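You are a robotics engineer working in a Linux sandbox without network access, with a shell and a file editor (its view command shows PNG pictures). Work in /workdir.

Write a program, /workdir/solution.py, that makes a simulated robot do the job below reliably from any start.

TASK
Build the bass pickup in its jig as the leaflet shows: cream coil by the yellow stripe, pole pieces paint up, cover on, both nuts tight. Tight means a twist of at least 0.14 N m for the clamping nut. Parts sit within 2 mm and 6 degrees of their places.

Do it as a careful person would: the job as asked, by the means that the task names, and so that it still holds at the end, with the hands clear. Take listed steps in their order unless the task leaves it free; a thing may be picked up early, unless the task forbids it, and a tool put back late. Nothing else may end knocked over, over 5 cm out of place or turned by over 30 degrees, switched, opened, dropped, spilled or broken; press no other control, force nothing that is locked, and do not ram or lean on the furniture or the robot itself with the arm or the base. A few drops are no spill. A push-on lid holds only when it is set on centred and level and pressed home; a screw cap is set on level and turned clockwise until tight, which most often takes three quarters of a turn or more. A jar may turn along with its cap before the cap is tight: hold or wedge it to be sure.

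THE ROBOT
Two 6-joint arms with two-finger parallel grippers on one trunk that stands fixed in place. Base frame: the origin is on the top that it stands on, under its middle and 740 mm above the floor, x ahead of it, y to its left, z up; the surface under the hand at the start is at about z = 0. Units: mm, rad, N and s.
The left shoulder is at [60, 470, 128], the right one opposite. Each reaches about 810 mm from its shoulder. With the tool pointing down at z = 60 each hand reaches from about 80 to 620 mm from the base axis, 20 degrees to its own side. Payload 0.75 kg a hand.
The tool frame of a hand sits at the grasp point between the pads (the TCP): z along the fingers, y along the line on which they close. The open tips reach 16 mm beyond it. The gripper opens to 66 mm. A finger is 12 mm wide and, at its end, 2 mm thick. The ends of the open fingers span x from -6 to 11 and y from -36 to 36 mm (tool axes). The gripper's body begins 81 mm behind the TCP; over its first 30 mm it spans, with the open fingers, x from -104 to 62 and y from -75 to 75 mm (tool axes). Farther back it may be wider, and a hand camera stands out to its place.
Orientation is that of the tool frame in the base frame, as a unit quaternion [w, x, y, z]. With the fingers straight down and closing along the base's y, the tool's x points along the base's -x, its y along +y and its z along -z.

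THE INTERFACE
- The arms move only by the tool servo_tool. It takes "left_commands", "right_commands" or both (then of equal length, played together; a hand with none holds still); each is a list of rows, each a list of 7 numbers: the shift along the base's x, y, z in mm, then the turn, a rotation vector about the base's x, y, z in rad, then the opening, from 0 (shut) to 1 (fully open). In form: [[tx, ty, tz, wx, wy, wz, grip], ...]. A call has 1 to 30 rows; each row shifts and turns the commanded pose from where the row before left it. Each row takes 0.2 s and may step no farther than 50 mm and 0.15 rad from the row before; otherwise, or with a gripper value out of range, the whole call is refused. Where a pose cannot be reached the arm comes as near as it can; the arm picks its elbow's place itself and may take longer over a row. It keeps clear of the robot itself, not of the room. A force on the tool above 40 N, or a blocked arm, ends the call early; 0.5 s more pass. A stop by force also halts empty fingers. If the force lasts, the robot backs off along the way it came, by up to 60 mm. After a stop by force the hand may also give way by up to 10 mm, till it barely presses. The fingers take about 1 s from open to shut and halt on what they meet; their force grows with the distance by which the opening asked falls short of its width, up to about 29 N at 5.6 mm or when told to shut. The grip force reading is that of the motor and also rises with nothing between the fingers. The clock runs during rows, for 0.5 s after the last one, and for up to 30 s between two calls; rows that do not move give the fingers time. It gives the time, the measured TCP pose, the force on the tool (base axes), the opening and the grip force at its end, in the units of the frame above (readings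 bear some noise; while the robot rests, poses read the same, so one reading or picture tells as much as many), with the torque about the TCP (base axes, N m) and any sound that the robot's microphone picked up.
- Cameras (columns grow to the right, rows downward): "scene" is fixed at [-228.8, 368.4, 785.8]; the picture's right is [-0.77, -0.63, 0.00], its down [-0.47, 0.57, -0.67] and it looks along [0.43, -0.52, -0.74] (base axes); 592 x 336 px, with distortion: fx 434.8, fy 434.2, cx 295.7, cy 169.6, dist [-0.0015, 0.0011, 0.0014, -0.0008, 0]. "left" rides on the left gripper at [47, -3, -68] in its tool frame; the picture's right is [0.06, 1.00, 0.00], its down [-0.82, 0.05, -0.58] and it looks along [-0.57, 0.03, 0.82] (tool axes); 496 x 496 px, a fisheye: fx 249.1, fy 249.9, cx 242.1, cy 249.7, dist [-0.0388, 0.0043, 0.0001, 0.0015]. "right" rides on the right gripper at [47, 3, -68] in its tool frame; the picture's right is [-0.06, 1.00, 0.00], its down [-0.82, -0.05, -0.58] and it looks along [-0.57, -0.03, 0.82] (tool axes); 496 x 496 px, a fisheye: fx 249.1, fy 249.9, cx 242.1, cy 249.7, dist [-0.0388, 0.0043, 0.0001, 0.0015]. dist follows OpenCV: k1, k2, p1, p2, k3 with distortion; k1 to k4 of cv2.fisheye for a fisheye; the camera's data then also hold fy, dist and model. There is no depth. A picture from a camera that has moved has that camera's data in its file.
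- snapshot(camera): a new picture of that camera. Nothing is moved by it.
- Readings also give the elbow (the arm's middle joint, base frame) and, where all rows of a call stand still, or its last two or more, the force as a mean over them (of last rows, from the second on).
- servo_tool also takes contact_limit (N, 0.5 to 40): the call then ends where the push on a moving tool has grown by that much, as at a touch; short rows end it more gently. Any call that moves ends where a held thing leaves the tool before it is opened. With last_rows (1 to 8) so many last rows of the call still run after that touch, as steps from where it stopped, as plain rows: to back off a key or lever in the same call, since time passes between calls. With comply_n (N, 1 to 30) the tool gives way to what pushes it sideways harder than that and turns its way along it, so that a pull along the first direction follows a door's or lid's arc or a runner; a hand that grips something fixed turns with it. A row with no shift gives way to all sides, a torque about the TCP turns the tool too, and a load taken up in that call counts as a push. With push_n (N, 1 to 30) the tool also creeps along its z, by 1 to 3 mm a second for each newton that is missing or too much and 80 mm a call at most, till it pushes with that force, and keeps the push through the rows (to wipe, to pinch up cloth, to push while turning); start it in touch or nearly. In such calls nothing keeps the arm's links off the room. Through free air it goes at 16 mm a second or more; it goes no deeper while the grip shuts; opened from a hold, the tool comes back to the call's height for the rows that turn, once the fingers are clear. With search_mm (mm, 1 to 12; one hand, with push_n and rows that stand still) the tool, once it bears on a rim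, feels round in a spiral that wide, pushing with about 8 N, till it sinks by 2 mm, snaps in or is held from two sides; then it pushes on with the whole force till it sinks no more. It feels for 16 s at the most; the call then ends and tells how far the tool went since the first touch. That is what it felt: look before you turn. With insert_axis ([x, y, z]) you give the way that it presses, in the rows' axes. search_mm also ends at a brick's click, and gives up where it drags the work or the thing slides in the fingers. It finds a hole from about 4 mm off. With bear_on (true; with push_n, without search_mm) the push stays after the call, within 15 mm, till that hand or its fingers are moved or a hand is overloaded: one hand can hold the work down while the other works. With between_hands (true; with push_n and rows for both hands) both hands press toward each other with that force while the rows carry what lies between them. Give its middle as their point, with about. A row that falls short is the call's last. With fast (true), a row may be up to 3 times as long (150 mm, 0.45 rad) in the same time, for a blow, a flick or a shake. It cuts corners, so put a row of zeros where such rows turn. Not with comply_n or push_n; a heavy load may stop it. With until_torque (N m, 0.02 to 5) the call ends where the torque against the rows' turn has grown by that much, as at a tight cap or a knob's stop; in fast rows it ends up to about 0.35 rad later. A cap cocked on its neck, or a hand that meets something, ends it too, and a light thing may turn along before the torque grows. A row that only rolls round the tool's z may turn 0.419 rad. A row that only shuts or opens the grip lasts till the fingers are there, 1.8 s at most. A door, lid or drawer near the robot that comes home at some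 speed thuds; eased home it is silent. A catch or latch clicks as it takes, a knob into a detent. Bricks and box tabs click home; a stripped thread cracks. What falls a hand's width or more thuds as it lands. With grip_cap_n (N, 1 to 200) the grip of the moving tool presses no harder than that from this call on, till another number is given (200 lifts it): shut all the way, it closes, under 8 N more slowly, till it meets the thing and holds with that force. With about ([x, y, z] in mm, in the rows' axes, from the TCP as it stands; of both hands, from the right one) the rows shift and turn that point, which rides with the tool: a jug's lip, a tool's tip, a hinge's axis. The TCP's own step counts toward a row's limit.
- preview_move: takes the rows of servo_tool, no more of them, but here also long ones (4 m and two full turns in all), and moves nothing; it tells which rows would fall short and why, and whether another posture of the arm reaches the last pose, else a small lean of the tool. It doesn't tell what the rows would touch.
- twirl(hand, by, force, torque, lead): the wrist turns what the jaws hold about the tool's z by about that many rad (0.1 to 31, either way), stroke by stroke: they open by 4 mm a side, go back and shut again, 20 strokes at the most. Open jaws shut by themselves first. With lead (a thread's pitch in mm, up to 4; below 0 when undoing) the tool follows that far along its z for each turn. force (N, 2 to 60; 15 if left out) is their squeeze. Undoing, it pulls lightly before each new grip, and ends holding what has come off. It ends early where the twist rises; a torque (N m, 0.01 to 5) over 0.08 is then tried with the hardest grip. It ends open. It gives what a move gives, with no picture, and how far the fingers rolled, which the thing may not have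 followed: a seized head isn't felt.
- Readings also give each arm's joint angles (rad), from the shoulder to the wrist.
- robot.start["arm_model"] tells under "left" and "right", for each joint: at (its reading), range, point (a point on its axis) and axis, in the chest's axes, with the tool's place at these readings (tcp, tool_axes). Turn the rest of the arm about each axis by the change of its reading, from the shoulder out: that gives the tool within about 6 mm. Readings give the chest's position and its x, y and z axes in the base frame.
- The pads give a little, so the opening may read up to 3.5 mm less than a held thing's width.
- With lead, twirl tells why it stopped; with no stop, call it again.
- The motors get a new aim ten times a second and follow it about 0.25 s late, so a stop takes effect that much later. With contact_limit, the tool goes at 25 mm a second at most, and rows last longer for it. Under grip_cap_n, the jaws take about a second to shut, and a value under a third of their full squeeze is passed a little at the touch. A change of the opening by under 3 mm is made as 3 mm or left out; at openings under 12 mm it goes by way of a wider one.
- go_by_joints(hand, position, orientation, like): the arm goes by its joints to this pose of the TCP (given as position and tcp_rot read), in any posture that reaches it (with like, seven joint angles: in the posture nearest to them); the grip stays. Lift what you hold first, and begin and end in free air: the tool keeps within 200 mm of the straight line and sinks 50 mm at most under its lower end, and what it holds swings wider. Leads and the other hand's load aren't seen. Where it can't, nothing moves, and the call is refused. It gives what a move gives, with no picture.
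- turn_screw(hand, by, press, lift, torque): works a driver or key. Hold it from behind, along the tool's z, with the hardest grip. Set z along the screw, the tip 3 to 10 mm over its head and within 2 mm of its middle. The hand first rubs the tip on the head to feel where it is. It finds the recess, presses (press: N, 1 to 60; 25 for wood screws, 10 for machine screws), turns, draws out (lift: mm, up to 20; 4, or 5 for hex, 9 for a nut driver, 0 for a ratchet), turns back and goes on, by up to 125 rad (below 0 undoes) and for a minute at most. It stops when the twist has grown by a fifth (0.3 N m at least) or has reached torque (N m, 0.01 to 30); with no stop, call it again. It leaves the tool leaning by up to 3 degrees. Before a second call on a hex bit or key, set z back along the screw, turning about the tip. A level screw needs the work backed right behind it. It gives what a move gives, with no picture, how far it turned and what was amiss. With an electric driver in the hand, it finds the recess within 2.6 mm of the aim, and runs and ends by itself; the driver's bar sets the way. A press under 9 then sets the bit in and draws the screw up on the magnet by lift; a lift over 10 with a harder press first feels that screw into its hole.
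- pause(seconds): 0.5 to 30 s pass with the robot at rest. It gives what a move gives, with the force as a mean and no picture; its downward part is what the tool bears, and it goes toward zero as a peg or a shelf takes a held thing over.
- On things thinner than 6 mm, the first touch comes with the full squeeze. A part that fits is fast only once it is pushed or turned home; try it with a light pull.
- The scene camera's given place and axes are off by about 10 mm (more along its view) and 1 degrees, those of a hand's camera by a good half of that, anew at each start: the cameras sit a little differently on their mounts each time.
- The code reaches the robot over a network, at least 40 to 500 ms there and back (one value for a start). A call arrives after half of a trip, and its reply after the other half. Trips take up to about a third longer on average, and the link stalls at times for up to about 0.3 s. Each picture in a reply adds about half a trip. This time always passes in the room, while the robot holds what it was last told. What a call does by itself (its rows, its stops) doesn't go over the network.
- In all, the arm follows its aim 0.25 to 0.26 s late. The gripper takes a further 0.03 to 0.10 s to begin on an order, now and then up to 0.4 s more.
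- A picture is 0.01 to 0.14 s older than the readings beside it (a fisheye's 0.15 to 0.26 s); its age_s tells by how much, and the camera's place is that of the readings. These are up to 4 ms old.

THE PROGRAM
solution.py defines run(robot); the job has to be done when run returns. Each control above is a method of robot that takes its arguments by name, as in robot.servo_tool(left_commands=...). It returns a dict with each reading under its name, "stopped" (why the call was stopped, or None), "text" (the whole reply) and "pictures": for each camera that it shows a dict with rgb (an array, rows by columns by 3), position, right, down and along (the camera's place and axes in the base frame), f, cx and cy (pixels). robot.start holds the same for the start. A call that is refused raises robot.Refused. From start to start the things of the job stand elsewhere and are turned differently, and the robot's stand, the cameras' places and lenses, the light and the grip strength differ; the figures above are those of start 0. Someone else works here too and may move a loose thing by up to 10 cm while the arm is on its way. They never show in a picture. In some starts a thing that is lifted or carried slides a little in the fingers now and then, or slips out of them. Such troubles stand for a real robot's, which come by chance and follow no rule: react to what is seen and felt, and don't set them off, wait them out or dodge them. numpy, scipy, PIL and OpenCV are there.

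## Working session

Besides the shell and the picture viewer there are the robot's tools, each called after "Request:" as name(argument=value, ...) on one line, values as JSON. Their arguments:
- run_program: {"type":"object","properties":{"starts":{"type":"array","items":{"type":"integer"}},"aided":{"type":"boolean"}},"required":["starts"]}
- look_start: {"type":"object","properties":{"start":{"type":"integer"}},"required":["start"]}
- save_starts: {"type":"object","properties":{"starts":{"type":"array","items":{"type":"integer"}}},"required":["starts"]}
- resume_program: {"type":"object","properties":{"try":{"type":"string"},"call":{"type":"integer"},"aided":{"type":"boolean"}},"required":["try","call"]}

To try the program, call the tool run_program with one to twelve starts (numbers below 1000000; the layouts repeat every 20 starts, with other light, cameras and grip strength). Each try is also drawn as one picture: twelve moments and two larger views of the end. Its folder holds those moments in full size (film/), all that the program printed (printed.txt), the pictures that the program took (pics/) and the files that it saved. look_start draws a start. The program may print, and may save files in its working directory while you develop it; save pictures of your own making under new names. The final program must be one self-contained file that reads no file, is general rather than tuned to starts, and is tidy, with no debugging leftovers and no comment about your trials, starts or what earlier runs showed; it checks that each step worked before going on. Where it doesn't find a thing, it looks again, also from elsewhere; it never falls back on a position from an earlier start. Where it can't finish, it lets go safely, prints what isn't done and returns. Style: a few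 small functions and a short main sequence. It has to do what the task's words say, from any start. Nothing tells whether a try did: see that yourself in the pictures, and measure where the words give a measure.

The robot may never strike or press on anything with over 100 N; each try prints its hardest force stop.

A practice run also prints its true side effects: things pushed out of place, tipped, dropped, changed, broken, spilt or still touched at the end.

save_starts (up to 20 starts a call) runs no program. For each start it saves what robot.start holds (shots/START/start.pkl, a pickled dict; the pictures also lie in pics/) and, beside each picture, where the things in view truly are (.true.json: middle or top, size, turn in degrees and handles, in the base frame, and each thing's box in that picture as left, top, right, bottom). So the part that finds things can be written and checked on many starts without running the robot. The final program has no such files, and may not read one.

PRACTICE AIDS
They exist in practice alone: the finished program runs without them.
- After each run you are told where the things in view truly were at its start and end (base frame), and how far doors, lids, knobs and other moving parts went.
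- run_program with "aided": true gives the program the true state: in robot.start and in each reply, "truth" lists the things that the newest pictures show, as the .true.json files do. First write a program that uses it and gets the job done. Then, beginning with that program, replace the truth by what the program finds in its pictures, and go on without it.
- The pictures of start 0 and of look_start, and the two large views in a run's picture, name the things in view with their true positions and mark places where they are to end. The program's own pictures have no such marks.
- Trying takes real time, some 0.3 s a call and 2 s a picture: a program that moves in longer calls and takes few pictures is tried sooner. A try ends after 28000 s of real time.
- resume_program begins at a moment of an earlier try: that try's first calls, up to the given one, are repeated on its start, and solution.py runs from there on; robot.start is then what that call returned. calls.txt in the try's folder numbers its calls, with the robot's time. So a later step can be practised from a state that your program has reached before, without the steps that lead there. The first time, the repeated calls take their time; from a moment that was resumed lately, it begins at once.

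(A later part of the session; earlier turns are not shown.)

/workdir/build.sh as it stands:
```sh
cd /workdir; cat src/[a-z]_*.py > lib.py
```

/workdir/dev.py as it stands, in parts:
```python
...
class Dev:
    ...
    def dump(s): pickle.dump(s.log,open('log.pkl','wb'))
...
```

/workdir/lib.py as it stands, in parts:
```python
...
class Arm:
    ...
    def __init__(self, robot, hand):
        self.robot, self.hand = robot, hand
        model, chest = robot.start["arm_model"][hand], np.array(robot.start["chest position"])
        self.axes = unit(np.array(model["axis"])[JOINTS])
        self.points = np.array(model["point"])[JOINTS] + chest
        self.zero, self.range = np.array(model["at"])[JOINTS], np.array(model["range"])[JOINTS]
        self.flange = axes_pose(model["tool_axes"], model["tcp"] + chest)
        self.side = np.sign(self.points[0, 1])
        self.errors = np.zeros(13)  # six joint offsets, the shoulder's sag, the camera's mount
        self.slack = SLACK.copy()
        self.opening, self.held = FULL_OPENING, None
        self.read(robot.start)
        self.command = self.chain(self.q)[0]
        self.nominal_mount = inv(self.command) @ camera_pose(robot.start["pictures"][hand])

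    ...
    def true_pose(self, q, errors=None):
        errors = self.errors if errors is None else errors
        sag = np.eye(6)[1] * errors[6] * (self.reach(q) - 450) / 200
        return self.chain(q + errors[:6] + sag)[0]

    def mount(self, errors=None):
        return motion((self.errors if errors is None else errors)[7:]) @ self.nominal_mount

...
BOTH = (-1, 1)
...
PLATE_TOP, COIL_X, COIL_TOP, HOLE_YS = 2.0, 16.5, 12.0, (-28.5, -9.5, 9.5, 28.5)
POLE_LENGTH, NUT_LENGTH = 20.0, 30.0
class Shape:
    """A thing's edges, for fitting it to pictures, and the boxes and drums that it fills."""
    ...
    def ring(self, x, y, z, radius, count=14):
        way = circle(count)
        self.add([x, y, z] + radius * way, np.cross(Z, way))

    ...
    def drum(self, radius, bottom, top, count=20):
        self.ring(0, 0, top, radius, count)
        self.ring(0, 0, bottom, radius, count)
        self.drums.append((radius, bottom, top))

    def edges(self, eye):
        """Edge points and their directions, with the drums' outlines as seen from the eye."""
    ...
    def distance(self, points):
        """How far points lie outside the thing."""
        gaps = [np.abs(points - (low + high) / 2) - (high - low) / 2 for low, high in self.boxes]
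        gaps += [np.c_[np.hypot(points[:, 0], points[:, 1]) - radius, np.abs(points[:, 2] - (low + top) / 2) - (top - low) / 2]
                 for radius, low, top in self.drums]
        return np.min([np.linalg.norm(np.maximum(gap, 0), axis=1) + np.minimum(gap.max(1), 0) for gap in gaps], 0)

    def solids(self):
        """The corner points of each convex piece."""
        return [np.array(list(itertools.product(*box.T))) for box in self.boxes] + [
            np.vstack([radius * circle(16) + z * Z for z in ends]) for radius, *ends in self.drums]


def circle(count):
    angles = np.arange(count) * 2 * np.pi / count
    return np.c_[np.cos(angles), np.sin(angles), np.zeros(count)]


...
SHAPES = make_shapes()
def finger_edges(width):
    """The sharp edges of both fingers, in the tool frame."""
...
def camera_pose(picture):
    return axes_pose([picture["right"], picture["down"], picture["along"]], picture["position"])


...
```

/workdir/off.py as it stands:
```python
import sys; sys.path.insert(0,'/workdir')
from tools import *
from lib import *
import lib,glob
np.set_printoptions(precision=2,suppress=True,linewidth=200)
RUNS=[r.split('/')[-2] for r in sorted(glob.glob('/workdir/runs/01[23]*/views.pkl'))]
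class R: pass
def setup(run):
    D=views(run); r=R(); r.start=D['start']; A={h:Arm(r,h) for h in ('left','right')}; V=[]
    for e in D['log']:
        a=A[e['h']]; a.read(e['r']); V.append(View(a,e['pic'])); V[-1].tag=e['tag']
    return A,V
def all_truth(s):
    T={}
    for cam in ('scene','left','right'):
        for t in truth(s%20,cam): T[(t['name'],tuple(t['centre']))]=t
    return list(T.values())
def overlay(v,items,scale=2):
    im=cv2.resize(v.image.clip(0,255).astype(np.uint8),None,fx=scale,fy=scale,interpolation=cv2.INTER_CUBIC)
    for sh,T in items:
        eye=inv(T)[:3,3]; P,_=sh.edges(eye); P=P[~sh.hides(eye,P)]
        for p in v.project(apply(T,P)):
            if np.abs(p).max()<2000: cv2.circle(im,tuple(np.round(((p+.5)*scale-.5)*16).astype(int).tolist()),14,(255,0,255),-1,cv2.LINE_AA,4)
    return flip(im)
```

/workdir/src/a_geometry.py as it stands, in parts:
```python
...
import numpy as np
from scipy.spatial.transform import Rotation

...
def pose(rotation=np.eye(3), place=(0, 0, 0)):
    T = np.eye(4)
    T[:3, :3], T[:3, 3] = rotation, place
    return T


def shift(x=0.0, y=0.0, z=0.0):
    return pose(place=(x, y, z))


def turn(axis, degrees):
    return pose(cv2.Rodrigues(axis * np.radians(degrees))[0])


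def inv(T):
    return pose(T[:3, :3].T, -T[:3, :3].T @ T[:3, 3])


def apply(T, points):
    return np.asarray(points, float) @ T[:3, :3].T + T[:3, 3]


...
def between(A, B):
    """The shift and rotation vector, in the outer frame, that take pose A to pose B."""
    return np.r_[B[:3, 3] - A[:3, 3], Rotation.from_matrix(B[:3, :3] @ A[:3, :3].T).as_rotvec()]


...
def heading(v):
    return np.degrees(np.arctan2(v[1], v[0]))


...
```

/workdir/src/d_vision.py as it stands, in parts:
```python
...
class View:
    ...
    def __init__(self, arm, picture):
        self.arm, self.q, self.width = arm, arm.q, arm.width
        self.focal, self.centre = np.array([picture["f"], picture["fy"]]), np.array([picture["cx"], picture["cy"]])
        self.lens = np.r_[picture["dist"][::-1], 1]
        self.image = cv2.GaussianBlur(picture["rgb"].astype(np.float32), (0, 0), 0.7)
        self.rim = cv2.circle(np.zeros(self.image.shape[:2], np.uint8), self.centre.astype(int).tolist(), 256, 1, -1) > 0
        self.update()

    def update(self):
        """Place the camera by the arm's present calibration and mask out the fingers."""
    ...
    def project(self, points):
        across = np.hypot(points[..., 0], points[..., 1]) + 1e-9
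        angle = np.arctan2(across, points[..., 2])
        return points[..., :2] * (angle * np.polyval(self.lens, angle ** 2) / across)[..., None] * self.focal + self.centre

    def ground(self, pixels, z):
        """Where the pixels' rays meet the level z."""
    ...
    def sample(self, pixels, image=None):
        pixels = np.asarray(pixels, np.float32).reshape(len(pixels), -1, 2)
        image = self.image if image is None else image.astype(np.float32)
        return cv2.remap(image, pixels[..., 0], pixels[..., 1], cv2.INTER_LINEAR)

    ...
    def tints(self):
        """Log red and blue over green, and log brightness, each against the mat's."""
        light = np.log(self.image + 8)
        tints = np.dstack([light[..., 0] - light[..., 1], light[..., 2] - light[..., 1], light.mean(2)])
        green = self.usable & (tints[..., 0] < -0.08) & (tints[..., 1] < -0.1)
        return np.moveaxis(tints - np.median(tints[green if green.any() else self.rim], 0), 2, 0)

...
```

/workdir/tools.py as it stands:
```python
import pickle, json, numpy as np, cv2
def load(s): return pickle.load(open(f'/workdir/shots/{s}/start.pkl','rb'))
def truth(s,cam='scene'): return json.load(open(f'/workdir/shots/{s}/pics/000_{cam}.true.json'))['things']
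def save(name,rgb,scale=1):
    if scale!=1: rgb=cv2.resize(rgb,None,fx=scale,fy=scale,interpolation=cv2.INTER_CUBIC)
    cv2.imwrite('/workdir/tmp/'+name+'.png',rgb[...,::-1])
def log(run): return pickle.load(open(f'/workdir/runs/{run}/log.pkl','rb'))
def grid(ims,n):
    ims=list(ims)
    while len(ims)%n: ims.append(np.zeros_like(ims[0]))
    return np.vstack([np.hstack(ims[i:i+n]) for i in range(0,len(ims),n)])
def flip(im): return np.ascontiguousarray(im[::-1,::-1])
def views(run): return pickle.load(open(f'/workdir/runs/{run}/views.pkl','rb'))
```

View /workdir/tmp/a.png

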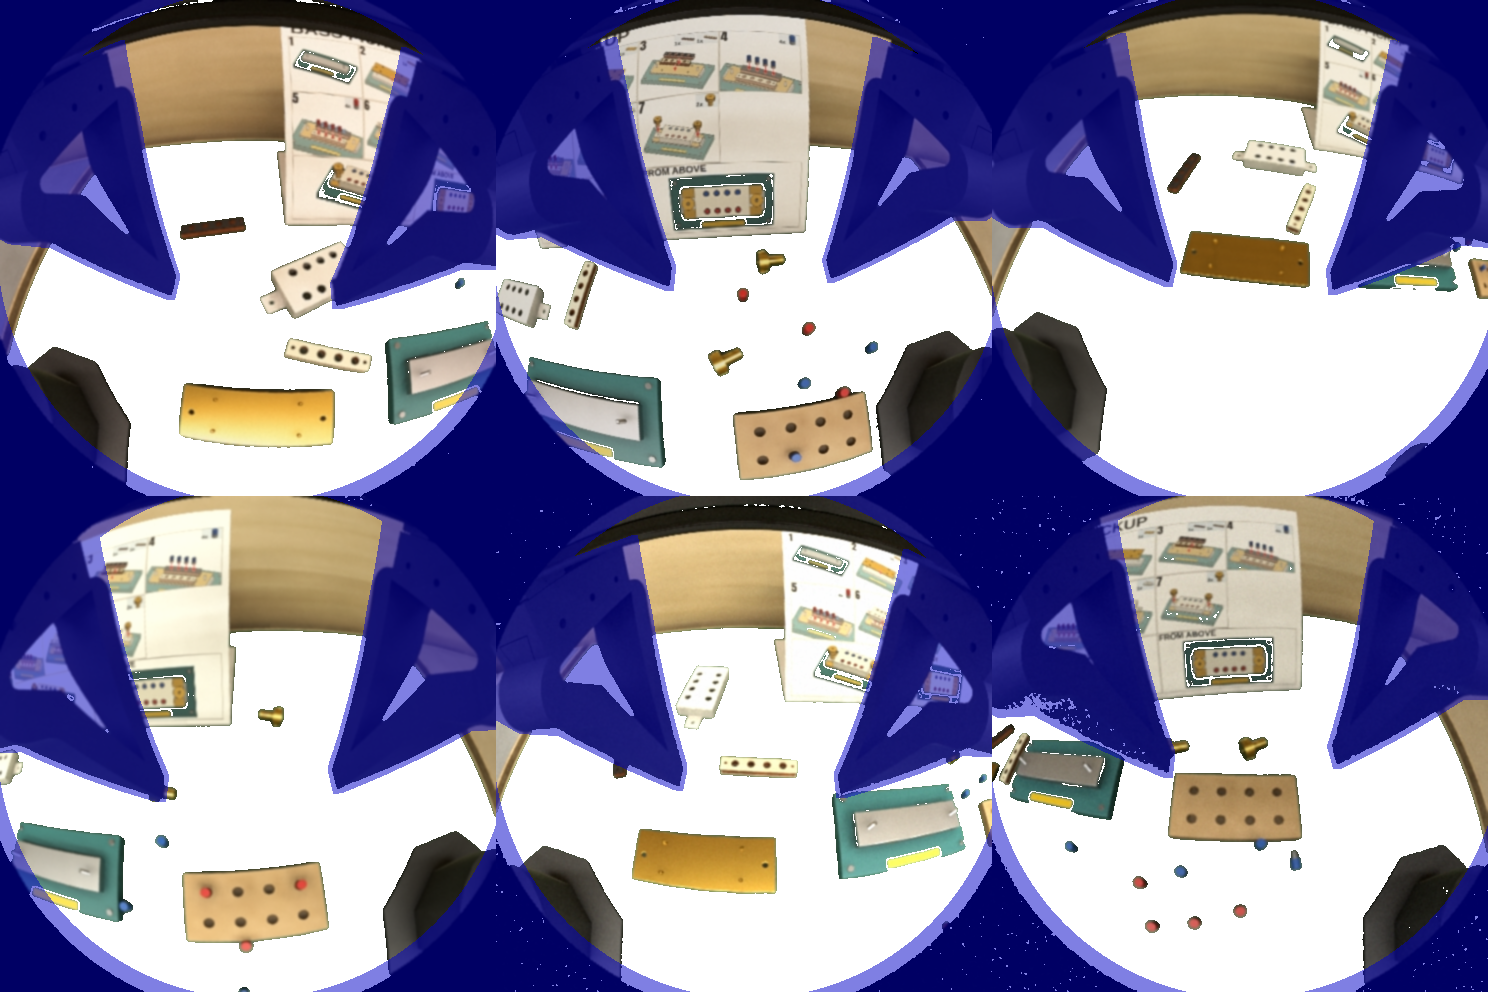

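```bash
cd /workdir && sed -i 's/tolist(), 256, 1, -1/tolist(), 265, 1, -1/' src/d_vision.py && sed -i 's/^from scipy.spatial.transform/from scipy.optimize import least_squares\nfrom scipy.spatial.transform/' src/a_geometry.py && cat >> src/a_geometry.py <<'E'


def levelled(T, z):
    """T laid flat at the height z."""
    return shift(*T[:2, 3], z) @ turn(Z, heading(T[:3, 0]))
E
cat > src/e_finding.py <<'E'


# ------------------------------------------------- finding things, calibrating

KINDS = {"cream": "coil", "black": "coil", "red": "pole", "blue": "pole"}
REST_HEIGHT = {"jig": 0, "rack": 0, "plate": 14, "coil": 0, "cover": 0}
FREE = [15, 15, 15, 0.1, 0.1, 0.2]
ON_TABLE = [8, 8, 0.8, 0.005, 0.005, 0.2]
ERROR_SIZES = np.r_[np.radians([1, 0.7, 0.7, 2, 2, 1.5, 0.15]), 7, 7, 7, np.radians([0.7] * 3)]

Sight = collections.namedtuple("Sight", "view name fit")


class Thing:
    def __init__(self, kind, place):
        self.kind, self.pose, self.name = kind, place, KINDS.get(kind, kind)
        self.shape, self.done = SHAPES[self.name], False

    @property
    def middle(self):
        return apply(self.pose, np.vstack(self.shape.solids()).max(0) * Z / 2)

    @property
    def upright(self):
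        return self.pose[2, 2] > 0.9


def blobs(mask, least):
    """The pixels (column, row) of each connected patch."""
    count, labels, stats, _ = cv2.connectedComponentsWithStats(mask.astype(np.uint8))
    return [np.argwhere(labels == label)[:, ::-1] for label in range(1, count) if stats[label, 4] >= least]


def colour_masks(view):
    red, blue, light = view.tints()
    masks = {"any": np.hypot(red, blue) > 0.17, "teal": (blue > 0.15) & (blue < 0.6) & (red < 0.03),
             "red": (red > 0.8) & (blue > 0.05), "blue": (blue > 0.6) & (red < 0.4), "nut": (blue < -0.2) & (red > 0.25)}
    return {name: mask & view.usable for name, mask in masks.items()}


def sight_fingers(view):
    """Where the fingers are in the camera frame, which shows how the camera is mounted."""
    shape, usable, view.usable = finger_edges(view.width), view.usable, view.rim
    grey = view.image.mean(2)
    strength = cv2.GaussianBlur(np.minimum(np.hypot(*np.gradient(grey)), 10) * (cv2.erode(grey, np.ones((5, 5))) < 70), (0, 0), 1.5)
    start = inv(view.arm.nominal_mount)
    offsets = np.array(list(itertools.product(np.arange(-16, 16.1, 1.6), repeat=3)))
    merit = view.sample(view.project(apply(start, shape.points[::2]) + offsets[:, None]), strength).sum(1)
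    fits = [view.fit(shape, shift(*offset) @ start, [8, 8, 8, 0.015, 0.015, 0.015]) for offset in offsets[np.argsort(-merit)[:30]]]
    view.usable = usable
    return Sight(view, "fingers", max(fits, key=lambda fit: fit.count))


def sight_flat(view, name, mask, play):
    """Fits of a flat-lying shape to those patches of the mask that have about its size."""
    shape, z, sights = SHAPES[name], REST_HEIGHT[name], []
    size = np.ptp(np.vstack(shape.solids()), axis=0)
    for pixels in blobs(mask, 120):
        middle, sides, angle = cv2.minAreaRect(np.float32(view.ground(pixels, z + size[2] * 0.6)[:, :2]))
        if not (0.75 < max(sides) / size[1] < 1.3 and -12 < min(sides) - size[0] < 30):
            continue
        start = inv(view.camera) @ shift(*middle, z) @ turn(Z, angle + 90 * (sides[0] > sides[1]))
        fit = max((view.fit(shape, start @ turn(Z, spin) @ shift(x, y), play, (10, 6, 4, 2, 2))
                   for spin in ((0, 180) if name == "jig" else (0,)) for x, y in ((0, 0), (5, 0), (-5, 0), (0, 8), (0, -8))),
                  key=lambda fit: fit.count)
        if fit.score > 0.72 and fit.count > 0.55 * len(shape.points):
            sights.append(Sight(view, name, fit))
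    return sights


def calibrate(arms, jig, sights):
    """Fit both arms' errors and the jig's place to all sights. The jig stays put, and all else lies level."""
    weights = []
    for _, name, fit in sights:
        noise = {"fingers": [0.02] * 3 + [1e-4] * 3, "jig": [0.3] * 3 + [1e-3] * 3}.get(name, [99, 99, 0.4, 1e-3, 1e-3, 9])
        weights.append(np.linalg.cholesky(np.linalg.inv(fit.spread + np.diag(np.square(noise)))).T)

    def misses(x):
        errors, result = dict(zip(arms, x[3:].reshape(-1, 13) * ERROR_SIZES)), [x[3:]]
        cameras = {view: view.arm.true_pose(view.q, errors[view.arm]) @ view.arm.mount(errors[view.arm])
                   for view in {sight.view for sight in sights}}
        for (view, name, fit), weight in zip(sights, weights):
            seen = (view.arm.mount(errors[view.arm]) if name == "fingers" else cameras[view]) @ fit.pose
            known = (np.eye(4) if name == "fingers" else shift(*x[:2]) @ turn(Z, x[2]) if name == "jig"
                     else levelled(seen, REST_HEIGHT[name]))
            result.append(weight @ between(np.eye(4), inv(seen) @ known))
        return np.concatenate(result)

    start = np.concatenate([jig.pose[:2, 3], [heading(jig.pose[:3, 0])]] + [arm.errors / ERROR_SIZES for arm in arms])
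    x = least_squares(misses, start, loss="soft_l1", f_scale=2, ftol=1e-4, max_nfev=25).x
    jig.pose = shift(*x[:2]) @ turn(Z, x[2])
    for arm, errors in zip(arms, x[3:].reshape(-1, 13)):
        arm.errors = errors * ERROR_SIZES
    return misses(x)
E
sh build.sh
cat >> off.py <<'E'
def calibrated(run,flat=True,verbose=False):
    A,V=setup(run); arms=list(A.values()); S=[]
    for a in arms:
        W=[v for v in V if v.arm is a]; s=max((sight_fingers(v) for v in W[:3]),key=lambda s:s.fit.count); S.append(s)
        a.errors[7:]=between(np.eye(4),inv(s.fit.pose)@inv(a.nominal_mount))
    for v in V: v.update(); S+=sight_flat(v,'jig',colour_masks(v)['teal'],FREE)
    s=max(S[2:],key=lambda s:s.fit.count); jig=Thing('jig',levelled(s.view.camera@s.fit.pose,0))
    if verbose: print(run,'fingers',S[0].fit.score.round(2),S[1].fit.score.round(2),'jig in',[V.index(s.view) for s in S[2:]])
    m=calibrate(arms,jig,S)
    if flat:
        S=S[:2]
        for v in V:
            v.update(); f=v.fit(jig.shape,inv(v.camera)@jig.pose,FREE,(6,4,2,2))
            if f.score>.75 and f.count>120: S.append(Sight(v,'jig',f))
            M=colour_masks(v)['any']
            for n in ('rack','plate','cover','coil'):
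                for s in sight_flat(v,n,M,[8,8,3,.02,.02,.2]): S.append(Sight(v,n,v.fit(SHAPES[n],s.fit.pose,FREE,(2,))))
        m=calibrate(arms,jig,S)
    for v in V: v.update()
    if verbose: print('  rms',m[26:].std().round(2),len(S),'jig',jig.pose[:2,3],heading(jig.pose[:3,0]).round(2),*[np.degrees(a.errors[:7]) for a in arms])
    return A,V,jig,S
E
cat > t.py <<'E'
from off import *
import time
NAMES={'pickup baseplate':'plate','pickup coil':'coil','pickup cover':'cover'}
for run in RUNS:
    t=time.time(); A,V,jig,S=calibrated(run,verbose=True); TT=all_truth(int(run[9:])); out=[]
    for t_ in TT:
        if t_['name'] not in NAMES: continue
        P=np.array([(s.view.camera@s.fit.pose)[:3,3]-[*t_['centre'][:2],t_['foot_top_z'][0]] for s in S if s.name==NAMES[t_['name']]]+[[99,99,99]]); P=P[np.linalg.norm(P,axis=1)<30]
        out.append((len(P),np.median(P,0).round(1).tolist()) if len(P) else None)
    print('  ',out,round(time.time()-t,1))
    pickle.dump(({h:a.errors for h,a in A.items()},jig.pose),open(f'tmp/cal_{run}.pkl','wb'))
E
OMP_NUM_THREADS=1 python t.py
```

```text
012_start22 fingers 0.99 1.0 jig in [1, 2, 3, 4, 7, 8, 9, 10, 11, 13, 14, 15, 16, 19, 20, 21, 22, 23]
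  rms 0.63 67 jig [157.7   -0.94] 0.13 [ 0.67  0.29 -0.45 -2.16  1.47  1.03 -0.31] [ 0.67  0.54 -0.42 -1.72  1.2  -0.64 -0.12]
   [(10, [-5.7, -1.0, -0.3]), (14, [-5.5, -1.2, 1.4]), (6, [-5.9, -0.6, 0.0]), (8, [-4.9, -1.0, 0.5])] 15.8
012_start23 fingers 0.99 0.99 jig in [1, 4, 7, 8, 9, 10, 11, 13, 15, 16, 19, 20, 21, 22, 23]
  rms 0.65 70 jig [110.15 -49.66] -0.06 [ 1.3   1.09 -0.61 -4.44  0.83  0.17 -0.25] [ 0.08  0.56 -0.56 -0.79  1.44  1.95 -0.21]
   [(8, [-2.3, 0.6, 0.3]), (17, [-3.8, 0.2, 0.0]), (9, [-2.7, 1.5, 0.4]), (13, [-2.4, 0.3, 0.3])] 14.2
013_start26 fingers 1.0 1.0 jig in [1, 3, 4, 8, 9, 10, 11, 12, 14, 15, 16, 17, 18, 19, 20, 21, 22, 23]
  rms 0.8 71 jig [263.47 -47.3 ] 0.95 [-0.66  0.25 -0.52 -0.37  1.83  3.42 -0.12] [ 1.44  0.07 -0.14 -0.92 -2.23 -2.06  0.04]
   [(10, [-3.3, 1.4, -0.3]), (12, [-1.8, 2.5, 1.0]), (5, [-6.5, 1.0, -0.4]), (7, [-4.9, 3.2, 0.8])] 15.9
013_start27 fingers 1.0 0.99 jig in [0, 4, 5, 6, 7, 8, 9, 10, 11, 16, 17, 18, 19, 20, 21, 22, 23]
  rms 0.64 64 jig [316.02   0.59] 0.41 [-1.26 -0.4   0.46  2.74 -0.77  1.94  0.18] [ 1.02  0.02 -0.01 -1.24 -2.16 -0.64  0.14]
   [(10, [1.2, -0.0, -0.0]), (10, [1.5, 1.1, 0.5]), (3, [-1.2, 0.1, -0.3]), (7, [1.0, 1.3, -0.1])] 14.3
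013_start29 fingers 1.0 1.0 jig in [1, 2, 3, 4, 7, 8, 9, 10, 11, 13, 14, 15, 16, 19, 20, 21, 22, 23]
  rms 0.76 64 jig [156.15  -0.67] -0.08 [ 0.19  0.03 -0.02  0.21  1.22  0.82 -0.1 ] [ 0.37 -0.55  0.23 -0.28  1.19  2.34 -0.1 ]
   [(6, [-6.4, -1.2, -0.0]), (15, [-6.1, -1.6, 1.6]), (6, [-7.2, -1.7, -2.0]), (9, [-6.5, -2.0, 0.7])] 13.3
013_start30 fingers 0.99 0.99 jig in [1, 2, 3, 4, 7, 8, 9, 10, 11, 13, 14, 15, 16, 19, 20, 21, 22, 23]
  rms 0.68 66 jig [169.6  -51.69] 0.08 [-0.32  0.48 -0.39  0.54 -1.5  -1.99 -0.08] [ 1.56  0.19 -0.73 -3.93 -1.97  4.16 -0.22]
   [(7, [6.5, -1.8, -0.1]), (18, [5.6, -2.5, 1.1]), (7, [5.8, -1.1, 0.2]), (6, [6.2, -1.2, 0.4])] 13.8
013_start34 fingers 1.0 1.0 jig in [0, 2, 3, 4, 5, 7, 8, 9, 10, 11, 13, 14, 15, 16, 19, 20, 21, 22, 23]
  rms 0.66 68 jig [212.18  51.89] 0.08 [ 0.82  0.21 -0.12 -2.43  0.05 -0.66 -0.  ] [-0.38  0.16 -0.12  1.56 -0.26 -0.97 -0.03]
   [(12, [-1.1, 1.7, -0.0]), (13, [-1.8, 0.6, 1.7]), (2, [-0.9, 2.2, -2.4]), (4, [-3.5, 0.9, 1.7])] 13.4
013_start36 fingers 1.0 0.99 jig in [4, 5, 7, 8, 9, 10, 11, 12, 15, 16, 17, 19, 20, 21, 22, 23]
  rms 0.76 71 jig [255.61  -2.54] -0.51 [ 0.22  0.26 -0.08  0.97  0.75  0.1   0.1 ] [ 0.28  0.17 -0.11 -1.74  3.26 -1.45 -0.05]
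   [(11, [-5.4, -2.7, -0.1]), (11, [-6.7, -3.3, 0.8]), (6, [-6.6, -3.5, 0.6]), (7, [-5.9, -4.9, -0.1])] 15.7
013_start38 fingers 0.99 1.0 jig in [1, 3, 4, 7, 8, 9, 10, 11, 13, 14, 15, 16, 19, 20, 21, 22, 23]
  rms 0.7 66 jig [113.08   0.07] -0.4 [ 1.28  0.66 -0.53 -2.42 -0.65 -1.12 -0.16] [-0.52 -0.09 -0.02  0.82  0.5  -3.5  -0.08]
   [(9, [2.3, 0.2, 0.5]), (17, [0.7, 0.1, 0.8]), (6, [2.1, 0.2, -3.5]), (8, [0.9, -1.3, 0.6])] 16.2
```

```bash
cd /workdir && cat >> off.py <<'E'
def cached(run):
    A,V=setup(run); E,J=pickle.load(open(f'/workdir/tmp/cal_{run}.pkl','rb'))
    for h in A: A[h].errors=E[h]
    for v in V: v.update()
    return A,V,Thing('jig',J)
E
cat > t.py <<'E'
from off import *
ims=[]
for run in ('013_start34','012_start23'):
    A,V,jig=cached(run)
    for i in (2,10,22):
        v=V[i]; b=Shape(); b.drum(47,0,30,40); t=Shape(); t.drum(25,0,300); 
        for z in (50,100,150): t.ring(0,0,z,25,30)
        v.image=(v.image/255)**.6*255
        ims.append(overlay(v,[(b,inv(v.camera)),(t,inv(v.camera)@shift(0,0,40)@turn(Y,-20))],1))
save('a',grid(ims,3))
E
OMP_NUM_THREADS=1 python t.py
```

```text
(no output)
```

View /workdir/tmp/a.png

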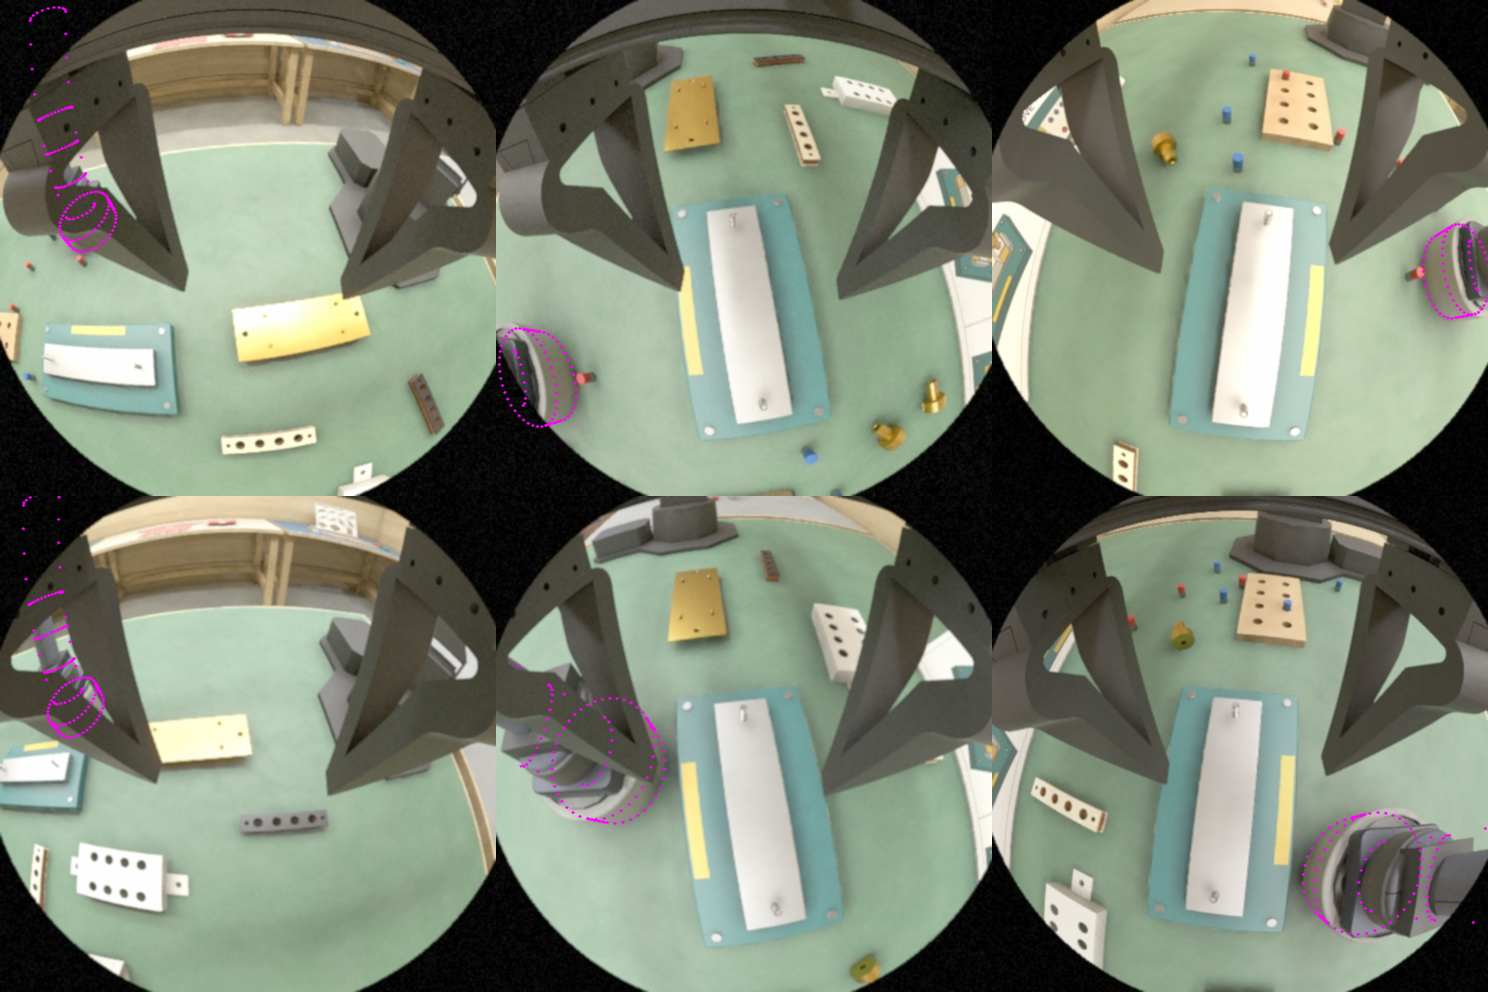

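```bash
cd /workdir && cat > t.py <<'E'
from off import *
b=Shape(); b.drum(48,0,42,40); b.drum(38,42,90,30); t=Shape(); t.drum(27,0,400)
for z in (100,200,300): t.ring(0,0,z,27,30)
TT=shift(0,0,70)@turn(Y,-22)
ims=[]
for s in (0,3,8,14):
    p=load(s)['pictures']['scene']; C=inv(camera_pose(p)); im=p['rgb'].copy(); print(p['position'],im.shape)
    for sh,T in ((b,C),(t,C@TT)):
        P=apply(T,sh.edges(inv(T)[:3,3])[0]); P=P[P[:,2]>50]
        for u in P[:,:2]/P[:,2:]*p['f']+[p['cx'],p['cy']]: cv2.circle(im,tuple(int(x) for x in u),1,(255,0,255),-1)
    ims.append(cv2.resize(im,(592,336)))
A,V,jig=cached('012_start23')
for i in (1,13):
    v=V[i]; v.image=(v.image/255)**.6*255
    ims.append(cv2.resize(overlay(v,[(b,inv(v.camera)),(t,inv(v.camera)@TT)],2)[:500,(496 if i==1 else 0):][:,:496],(592,592))[100:436])
save('a',grid(ims,2))
E
OMP_NUM_THREADS=1 python t.py
```

```text
[-228.8  368.4  785.8] (336, 592, 3)
[-109.8 -463.1  970.3] (336, 592, 3)
[ 131.8 -832.6  492.6] (336, 592, 3)
[  44.6 -664.7  615.2] (336, 592, 3)
```

View /workdir/tmp/a.png

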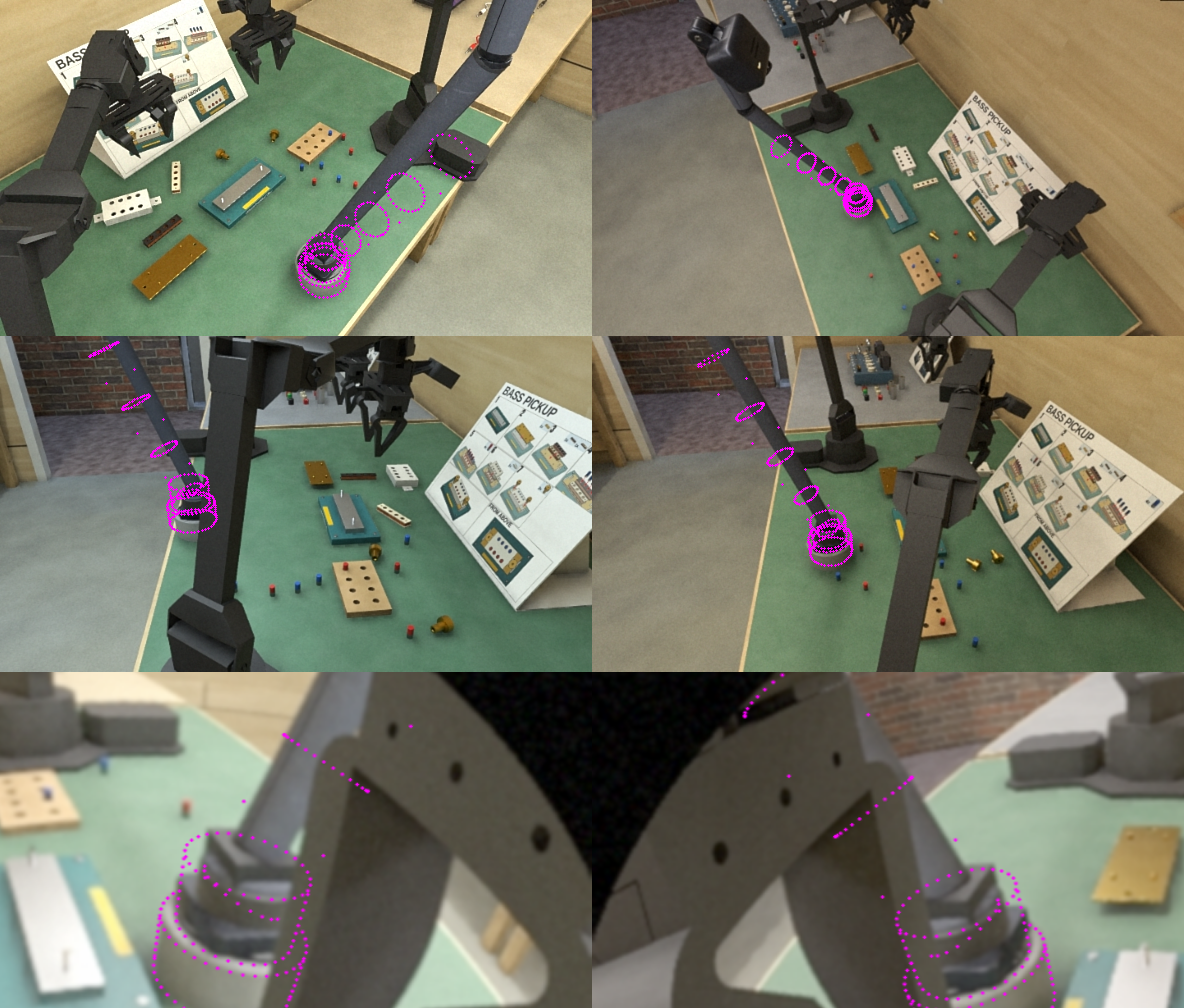

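```bash
cd /workdir && cat >> src/e_finding.py <<'E'


PAINT = Shape()
PAINT.drum(4.6, 10, POLE_LENGTH)
COLOURED = {"pole": (PAINT.solids(), 15 * Z), "nut": (SHAPES["nut"].solids(), 18 * Z)}


def attitudes(name):
    """The ways in which a pole or a nut can rest on the mat."""
    radius, _, length = SHAPES[name].drums[-1]
    lying = [shift(z=radius) @ turn(Z, angle) @ turn(Y, 90) for angle in range(0, 360, 20)]
    return [np.eye(4), shift(z=length) @ turn(X, 180)] + lying


def overlap(view, mask, name, place):
    """How well a pole's paint or a nut at this place agrees with a colour mask; None if it is out of sight."""
    outlines = [view.project(apply(inv(view.camera) @ place, corners)) for corners in COLOURED[name][0]]
    low, high = np.int32(np.vstack(outlines).min(0)) - 4, np.int32(np.vstack(outlines).max(0)) + 6
    window = np.s_[low[1]:high[1], low[0]:high[0]]
    if low.min() < 0 or high.max() > len(mask) or (high - low).max() < 16:
        return None
    drawn = np.zeros(mask[window].shape, np.uint8)
    for outline in outlines:
        cv2.fillConvexPoly(drawn, cv2.convexHull(np.int32((outline - low) * 8)), 1, shift=3)
    if view.usable[window][drawn > 0].mean() < 0.8:
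        return None
    return (mask[window] & (drawn > 0)).sum() / (mask[window] | (drawn > 0) & view.usable[window]).sum()


def spot_small(views, masks, kind, ground):
    """The poles of one colour, or the nuts, whose places agree with all views."""
    name, found = KINDS.get(kind, kind), []
    centre = COLOURED[name][1]
    patches = [(view, pixels) for view in views for pixels in blobs(masks[view][kind], 12 if name == "pole" else 60)]
    for view, pixels in sorted(patches, key=lambda patch: -len(patch[1])):
        pixel = pixels.mean(0)[None]
        spot = view.ground(pixel, 12)[0]
        area = len(pixels) * np.sum((spot - view.camera[:3, 3]) ** 2) / view.focal.prod()
        if area > {"pole": 260, "nut": 900}[name] or ground.room(spot[None])[0] < 2 or any(
                np.linalg.norm(view.ground(pixel, known[2])[0] - known) < 14 for known in (apply(T, centre) for T in found)):
            continue
        choices = []
        for rest in attitudes(name):
            middle = apply(rest, centre)
            place = shift(*(view.ground(pixel, middle[2])[0] - middle)) @ rest
            scores = [score for score in (overlap(other, masks[other][kind], name, place) for other in views) if score is not None]
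            choices.append((sum(scores) / (len(scores) + 0.5), place))
        score, place = max(choices, key=lambda choice: choice[0])
        if score > 0.36:
            found.append(place)
            DEBUG.append((kind, score, area, len(scores)))
    return [Thing(kind, place) for place in found]
DEBUG=[]


def spot_flat(views, masks, name):
    """The things of one flat shape, each from the view that shows it best."""
    things = []
    sights = [sight for view in views for sight in sight_flat(view, name, masks[view]["any"], [8, 8, 2, 0.02, 0.02, 0.2])]
    for view, _, fit in sorted(sights, key=lambda sight: np.linalg.norm(sight.fit.pose[:3, 3]) / sight.fit.score ** 3):
        fit, kind = view.fit(SHAPES[name], fit.pose, ON_TABLE, (2,)), name
        if name == "coil":
            face = view.project(apply(fit.pose, [(0, y, COIL_TOP) for y in (-19, 0, 19)]))
            kind = "cream" if np.median(view.sample(face, view.tints()[2])) > 0.25 else "black"
        thing = Thing(kind, levelled(view.camera @ fit.pose, REST_HEIGHT[name]))
        if all(np.linalg.norm(thing.middle - other.middle) > 15 for other in things):
            things.append(thing)
    return things


class Ground:
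    """Where bare mat has been seen, with the small things on it counted as mat."""

    CELL, CORNER, SIZE = 4.0, np.array([-300, -700]), (275, 350)

    def __init__(self, views, masks, things):
        cells = np.c_[np.argwhere(np.ones(self.SIZE)) * self.CELL + self.CORNER, np.zeros(np.prod(self.SIZE))]
        mat = np.zeros(len(cells), bool)
        for view in views:
            seen = apply(inv(view.camera), cells)
            bare = cv2.morphologyEx(np.uint8(view.usable & ~masks[view]["any"] & (view.tints()[2] > -0.8)),
                                    cv2.MORPH_OPEN, np.ones((7, 7), np.uint8))
            shown = view.sample(view.project(seen).reshape(*self.SIZE, 2), bare).ravel() > 0.9
            mat |= shown & (np.linalg.norm(seen, axis=1) < 600)
        for thing in things:
            mat |= thing.shape.distance(apply(inv(thing.pose), cells + thing.pose[2, 3] * Z)) < 14
        taken = cv2.morphologyEx(np.uint8(~mat).reshape(self.SIZE), cv2.MORPH_OPEN, cv2.getStructuringElement(cv2.MORPH_ELLIPSE, (15, 15)))
        self.distance = cv2.distanceTransform(1 - taken, cv2.DIST_L2, 5) * self.CELL

    def room(self, points):
        """How far points lie, seen from above, from anything big: the leaflet, the robot, the mat's rim."""
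        index = np.clip(np.int32((points[:, :2] - self.CORNER) / self.CELL + 0.5), 0, np.subtract(self.SIZE, 1))
        return self.distance[index[:, 0], index[:, 1]]
E
sh build.sh
cat > t.py <<'E'
from off import *
import time
ims=[]
for run in RUNS:
    A,V,jig=cached(run); t=time.time(); M={v:colour_masks(v) for v in V}
    F=[jig]+[x for n in ('rack','plate','cover','coil') for x in spot_flat(V,M,n)]; G=Ground(V,M,F); t1=time.time(); lib.DEBUG.clear()
    S=[x for k in ('red','blue','nut') for x in spot_small(V,M,k,G)]
    TT=all_truth(int(run[9:])); off=[t for t in TT if t['name']=='pickup baseplate'][0]['centre']-[f for f in F if f.kind=='plate'][0].middle; off[2]=0
    print(run,[f.kind for f in F[1:]],round(t1-t,1),round(time.time()-t1,1))
    o=[]
    for s,d in zip(S,lib.DEBUG):
        t=min(TT,key=lambda t:np.linalg.norm(t['centre']-s.middle-off)); e=t['centre']-s.middle-off
        o.append(f"{s.kind[0]}{'S' if s.upright else 'L'}{t['tilt']} {np.linalg.norm(e[:2]):.0f} {d[1]:.2f}/{d[3]}"+(f" {s.middle.round()}" if np.linalg.norm(e)>12 else ''))
    print('    ',' | '.join(o))
    im=cv2.cvtColor(np.uint8(np.where(G.distance>0,np.minimum(G.distance+80,255),0)),cv2.COLOR_GRAY2RGB)
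    for s in F+S: cv2.circle(im,tuple(np.int32((s.middle[:2]-G.CORNER)/4)[::-1].tolist()),2,(255,0,0),-1)
    ims.append(flip(im))
save('a',grid(ims,3),1.2)
E
OMP_NUM_THREADS=1 python t.py
```

```text
012_start22 ['rack', 'plate', 'cover', 'cream', 'black'] 8.3 2.4
     rS0 2 0.37/10 | bS0 1 0.50/16 | nL0 114 0.41/18 [116.  -6.  11.] | nL90 1 0.80/11 | nL90 3 0.67/10 | nL0 96 0.36/18 [116. -27.  11.]
012_start23 ['rack', 'plate', 'cover', 'cream', 'black'] 7.2 2.4
     bS0 1 0.36/10 | nL0 189 0.43/16 [ 69. -44.  11.] | nL90 2 0.55/16 | nS0 46 0.37/7 [ 58. 146.  15.] | nL90 2 0.67/9 | nL0 189 0.47/14 [ 68. -29.  11.] | nL0 63 0.45/7 [ 57. 127.  11.]
013_start26 ['rack', 'plate', 'plate', 'plate', 'cover', 'cream', 'black'] 7.2 3.0
     bS0 4 0.46/11 | nL0 122 0.45/21 [222. -44.  11.] | nL0 24 0.47/9 [ 452. -156.   11.] | nL90 11 0.63/10 | nL0 59 0.43/16 [219. 129.  11.] | nL0 118 0.43/21 [221. -22.  11.] | nL0 41 0.40/15 [256. 118.  11.]
013_start27 ['rack', 'plate', 'cover', 'cream', 'black'] 6.9 2.1
     bS0 4 0.50/13 | bS0 5 0.38/12 | nL0 145 0.45/22 [275.   2.  11.] | nL90 6 0.68/13 | nS0 45 0.42/13 [263. 194.  15.] | nL90 7 0.77/10 | nL0 62 0.39/9 [262. 292.  11.] | nL0 73 0.39/13 [307. 165.  11.] | nL0 126 0.45/21 [276. -20.  11.]
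013_start29 ['rack', 'plate', 'cover', 'cream', 'black'] 6.2 1.5
     bS0 1 0.39/17 | bS0 1 0.43/16 | nL0 61 0.47/18 [115.   5.  11.] | nL90 0 0.68/12 | nL90 3 0.69/10
013_start30 ['rack', 'plate', 'cover', 'cream', 'black'] 6.9 2.3
     bS0 1 0.48/12 | bS0 3 0.38/13 | nL0 61 0.42/18 [129. -51.  11.] | nS0 56 0.39/15 [158. 120.  15.] | nL90 3 0.66/16 | nL90 3 0.75/10
013_start34 ['rack', 'plate', 'cover', 'cream', 'black'] 6.5 2.6
     bS0 2 0.46/20 | bS0 2 0.39/16 | bS0 3 0.42/10 | nL90 2 0.72/13 | nL90 1 0.77/10 | nL0 69 0.39/14 [200. 219.  11.]
013_start36 ['rack', 'plate', 'cover', 'cream', 'black'] 7.3 4.0
     bL90 8 0.36/10 | nL0 72 0.48/19 [214.  -3.  11.] | nL0 60 0.37/14 [228. 161.  11.] | nL90 3 0.63/12 | nS0 60 0.46/14 [213. 175.  15.] | nL90 4 0.72/9 | nL0 93 0.40/19 [214.  25.  11.] | nL0 61 0.47/20 [213. -17.  11.] | nL0 52 0.37/21 [212. -32.  11.] | nL0 51 0.44/13 [245. 167.  11.]
013_start38 ['rack', 'plate', 'cover', 'cream', 'black'] 7.6 2.8
     bL90 5 0.43/16 | nL0 139 0.45/17 [72. -1. 11.] | nL90 2 0.68/13 | nL90 4 0.79/12
```

```bash
cd /workdir && cat > t.py <<'E'
from off import *
for run in RUNS:
    A,V,jig=cached(run); M={v:colour_masks(v) for v in V}; TT=all_truth(int(run[9:]))
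    F=[x for n in ('plate','rack','coil') for x in spot_flat(V[:16:2]+V[1:2],M,n)]
    off=[t for t in TT if t['name']=='pickup baseplate'][0]['centre']-F[0].middle; off[2]=0; D={}
    pts=[('pole' if t['name'][1]=='o' else 'nut',np.array(t['centre'])-off+[0,0,7*(t['name'][1]=='o')]) for t in TT if t['name'] in('pole piece','clamping nut') and (t['tilt']==0 or t['name'][0]=='c')]
    pts+=[('teal',apply(jig.pose,[33,0,16])),('rack',[f for f in F if f.kind=='rack'][0].middle+[0,0,6])]+[('copper',apply(f.pose,[s*8,0,6])) for f in F if f.name=='coil' for s in BOTH]
    for v in V:
        T=np.dstack(v.tints())
        for n,p in pts:
            c=apply(inv(v.camera),p); u=v.project(c)[None]
            if np.linalg.norm(c)<330 and v.sample(u,v.usable)[0,0]>.99:
                x=v.sample(u,T)[0,0]; D.setdefault(('red' if x[0]>x[1] else 'blue') if n=='pole' else n,[]).append(x)
    print(run[9:],*[f"{n} {np.percentile(np.array(D[n])[:,0],[15,85])}{np.percentile(np.array(D[n])[:,1],[15,85])}" for n in ('red','blue','nut','teal','rack','copper')],[f.middle.round() for f in F if f.kind=='plate'][1:])
E
OMP_NUM_THREADS=1 python t.py
```

```text
22 red [0.94 1.18][0.14 0.2 ] blue [-0.22 -0.  ][0.62 0.73] nut [0.35 0.51][-0.71 -0.36] teal [-0.27 -0.23][0.18 0.22] rack [0.42 0.45][-0.15 -0.09] copper [0.2  0.33][-0.01  0.13] []
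23 red [1.17 1.46][0.07 0.17] blue [-0.22 -0.04][0.59 0.74] nut [0.38 0.57][-0.98 -0.37] teal [-0.28 -0.15][0.18 0.22] rack [0.41 0.44][-0.12 -0.06] copper [0.24 0.31][0.   0.17] []
26 red [0.17 0.44][-0.1   0.05] blue [-0.26  0.03][0.08 0.67] nut [0.15 0.41][-0.77 -0.43] teal [-0.27 -0.25][0.16 0.21] rack [0.44 0.45][-0.17 -0.11] copper [0.26 0.57][-0.22  0.11] [array([ 233., -275.,   15.])]
27 red [0.83 1.47][-0.11  0.  ] blue [-0.21  0.13][0.48 0.73] nut [0.35 0.5 ][-0.7  -0.34] teal [-0.27 -0.22][0.18 0.19] rack [0.43 0.45][-0.17 -0.13] copper [0.29 0.74][-0.4   0.02] []
29 red [0.9  1.32][0.05 0.18] blue [-0.26 -0.03][0.6  0.75] nut [0.32 0.44][-0.51 -0.23] teal [-0.27 -0.22][0.18 0.22] rack [0.43 0.44][-0.12 -0.08] copper [0.24 0.35][-0.02  0.18] []
30 red [0.99 1.3 ][0.11 0.16] blue [-0.21  0.02][0.59 0.73] nut [0.34 0.48][-0.67 -0.4 ] teal [-0.26 -0.22][0.18 0.2 ] rack [0.43 0.44][-0.17 -0.12] copper [0.21 0.36][-0.12  0.13] []
34 red [0.91 1.22][0.14 0.19] blue [-0.28 -0.18][0.7  0.77] nut [0.31 0.6 ][-0.9  -0.26] teal [-0.27 -0.21][0.17 0.21] rack [0.42 0.45][-0.16 -0.1 ] copper [0.23 0.5 ][-0.16  0.06] []
36 red [0.75 1.05][-0.02  0.12] blue [-0.16  0.05][0.45 0.62] nut [0.4  0.56][-0.93 -0.63] teal [-0.26 -0.21][0.18 0.2 ] rack [0.43 0.45][-0.17 -0.13] copper [0.28 0.64][-0.27  0.06] []
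38 red [0.91 1.21][-0.05  0.12] blue [-0.32 -0.32][0.44 0.44] nut [0.44 0.59][-0.94 -0.5 ] teal [-0.27 -0.2 ][0.19 0.22] rack [0.42 0.45][-0.13 -0.09] copper [0.23 0.68][-0.33  0.16] []
```

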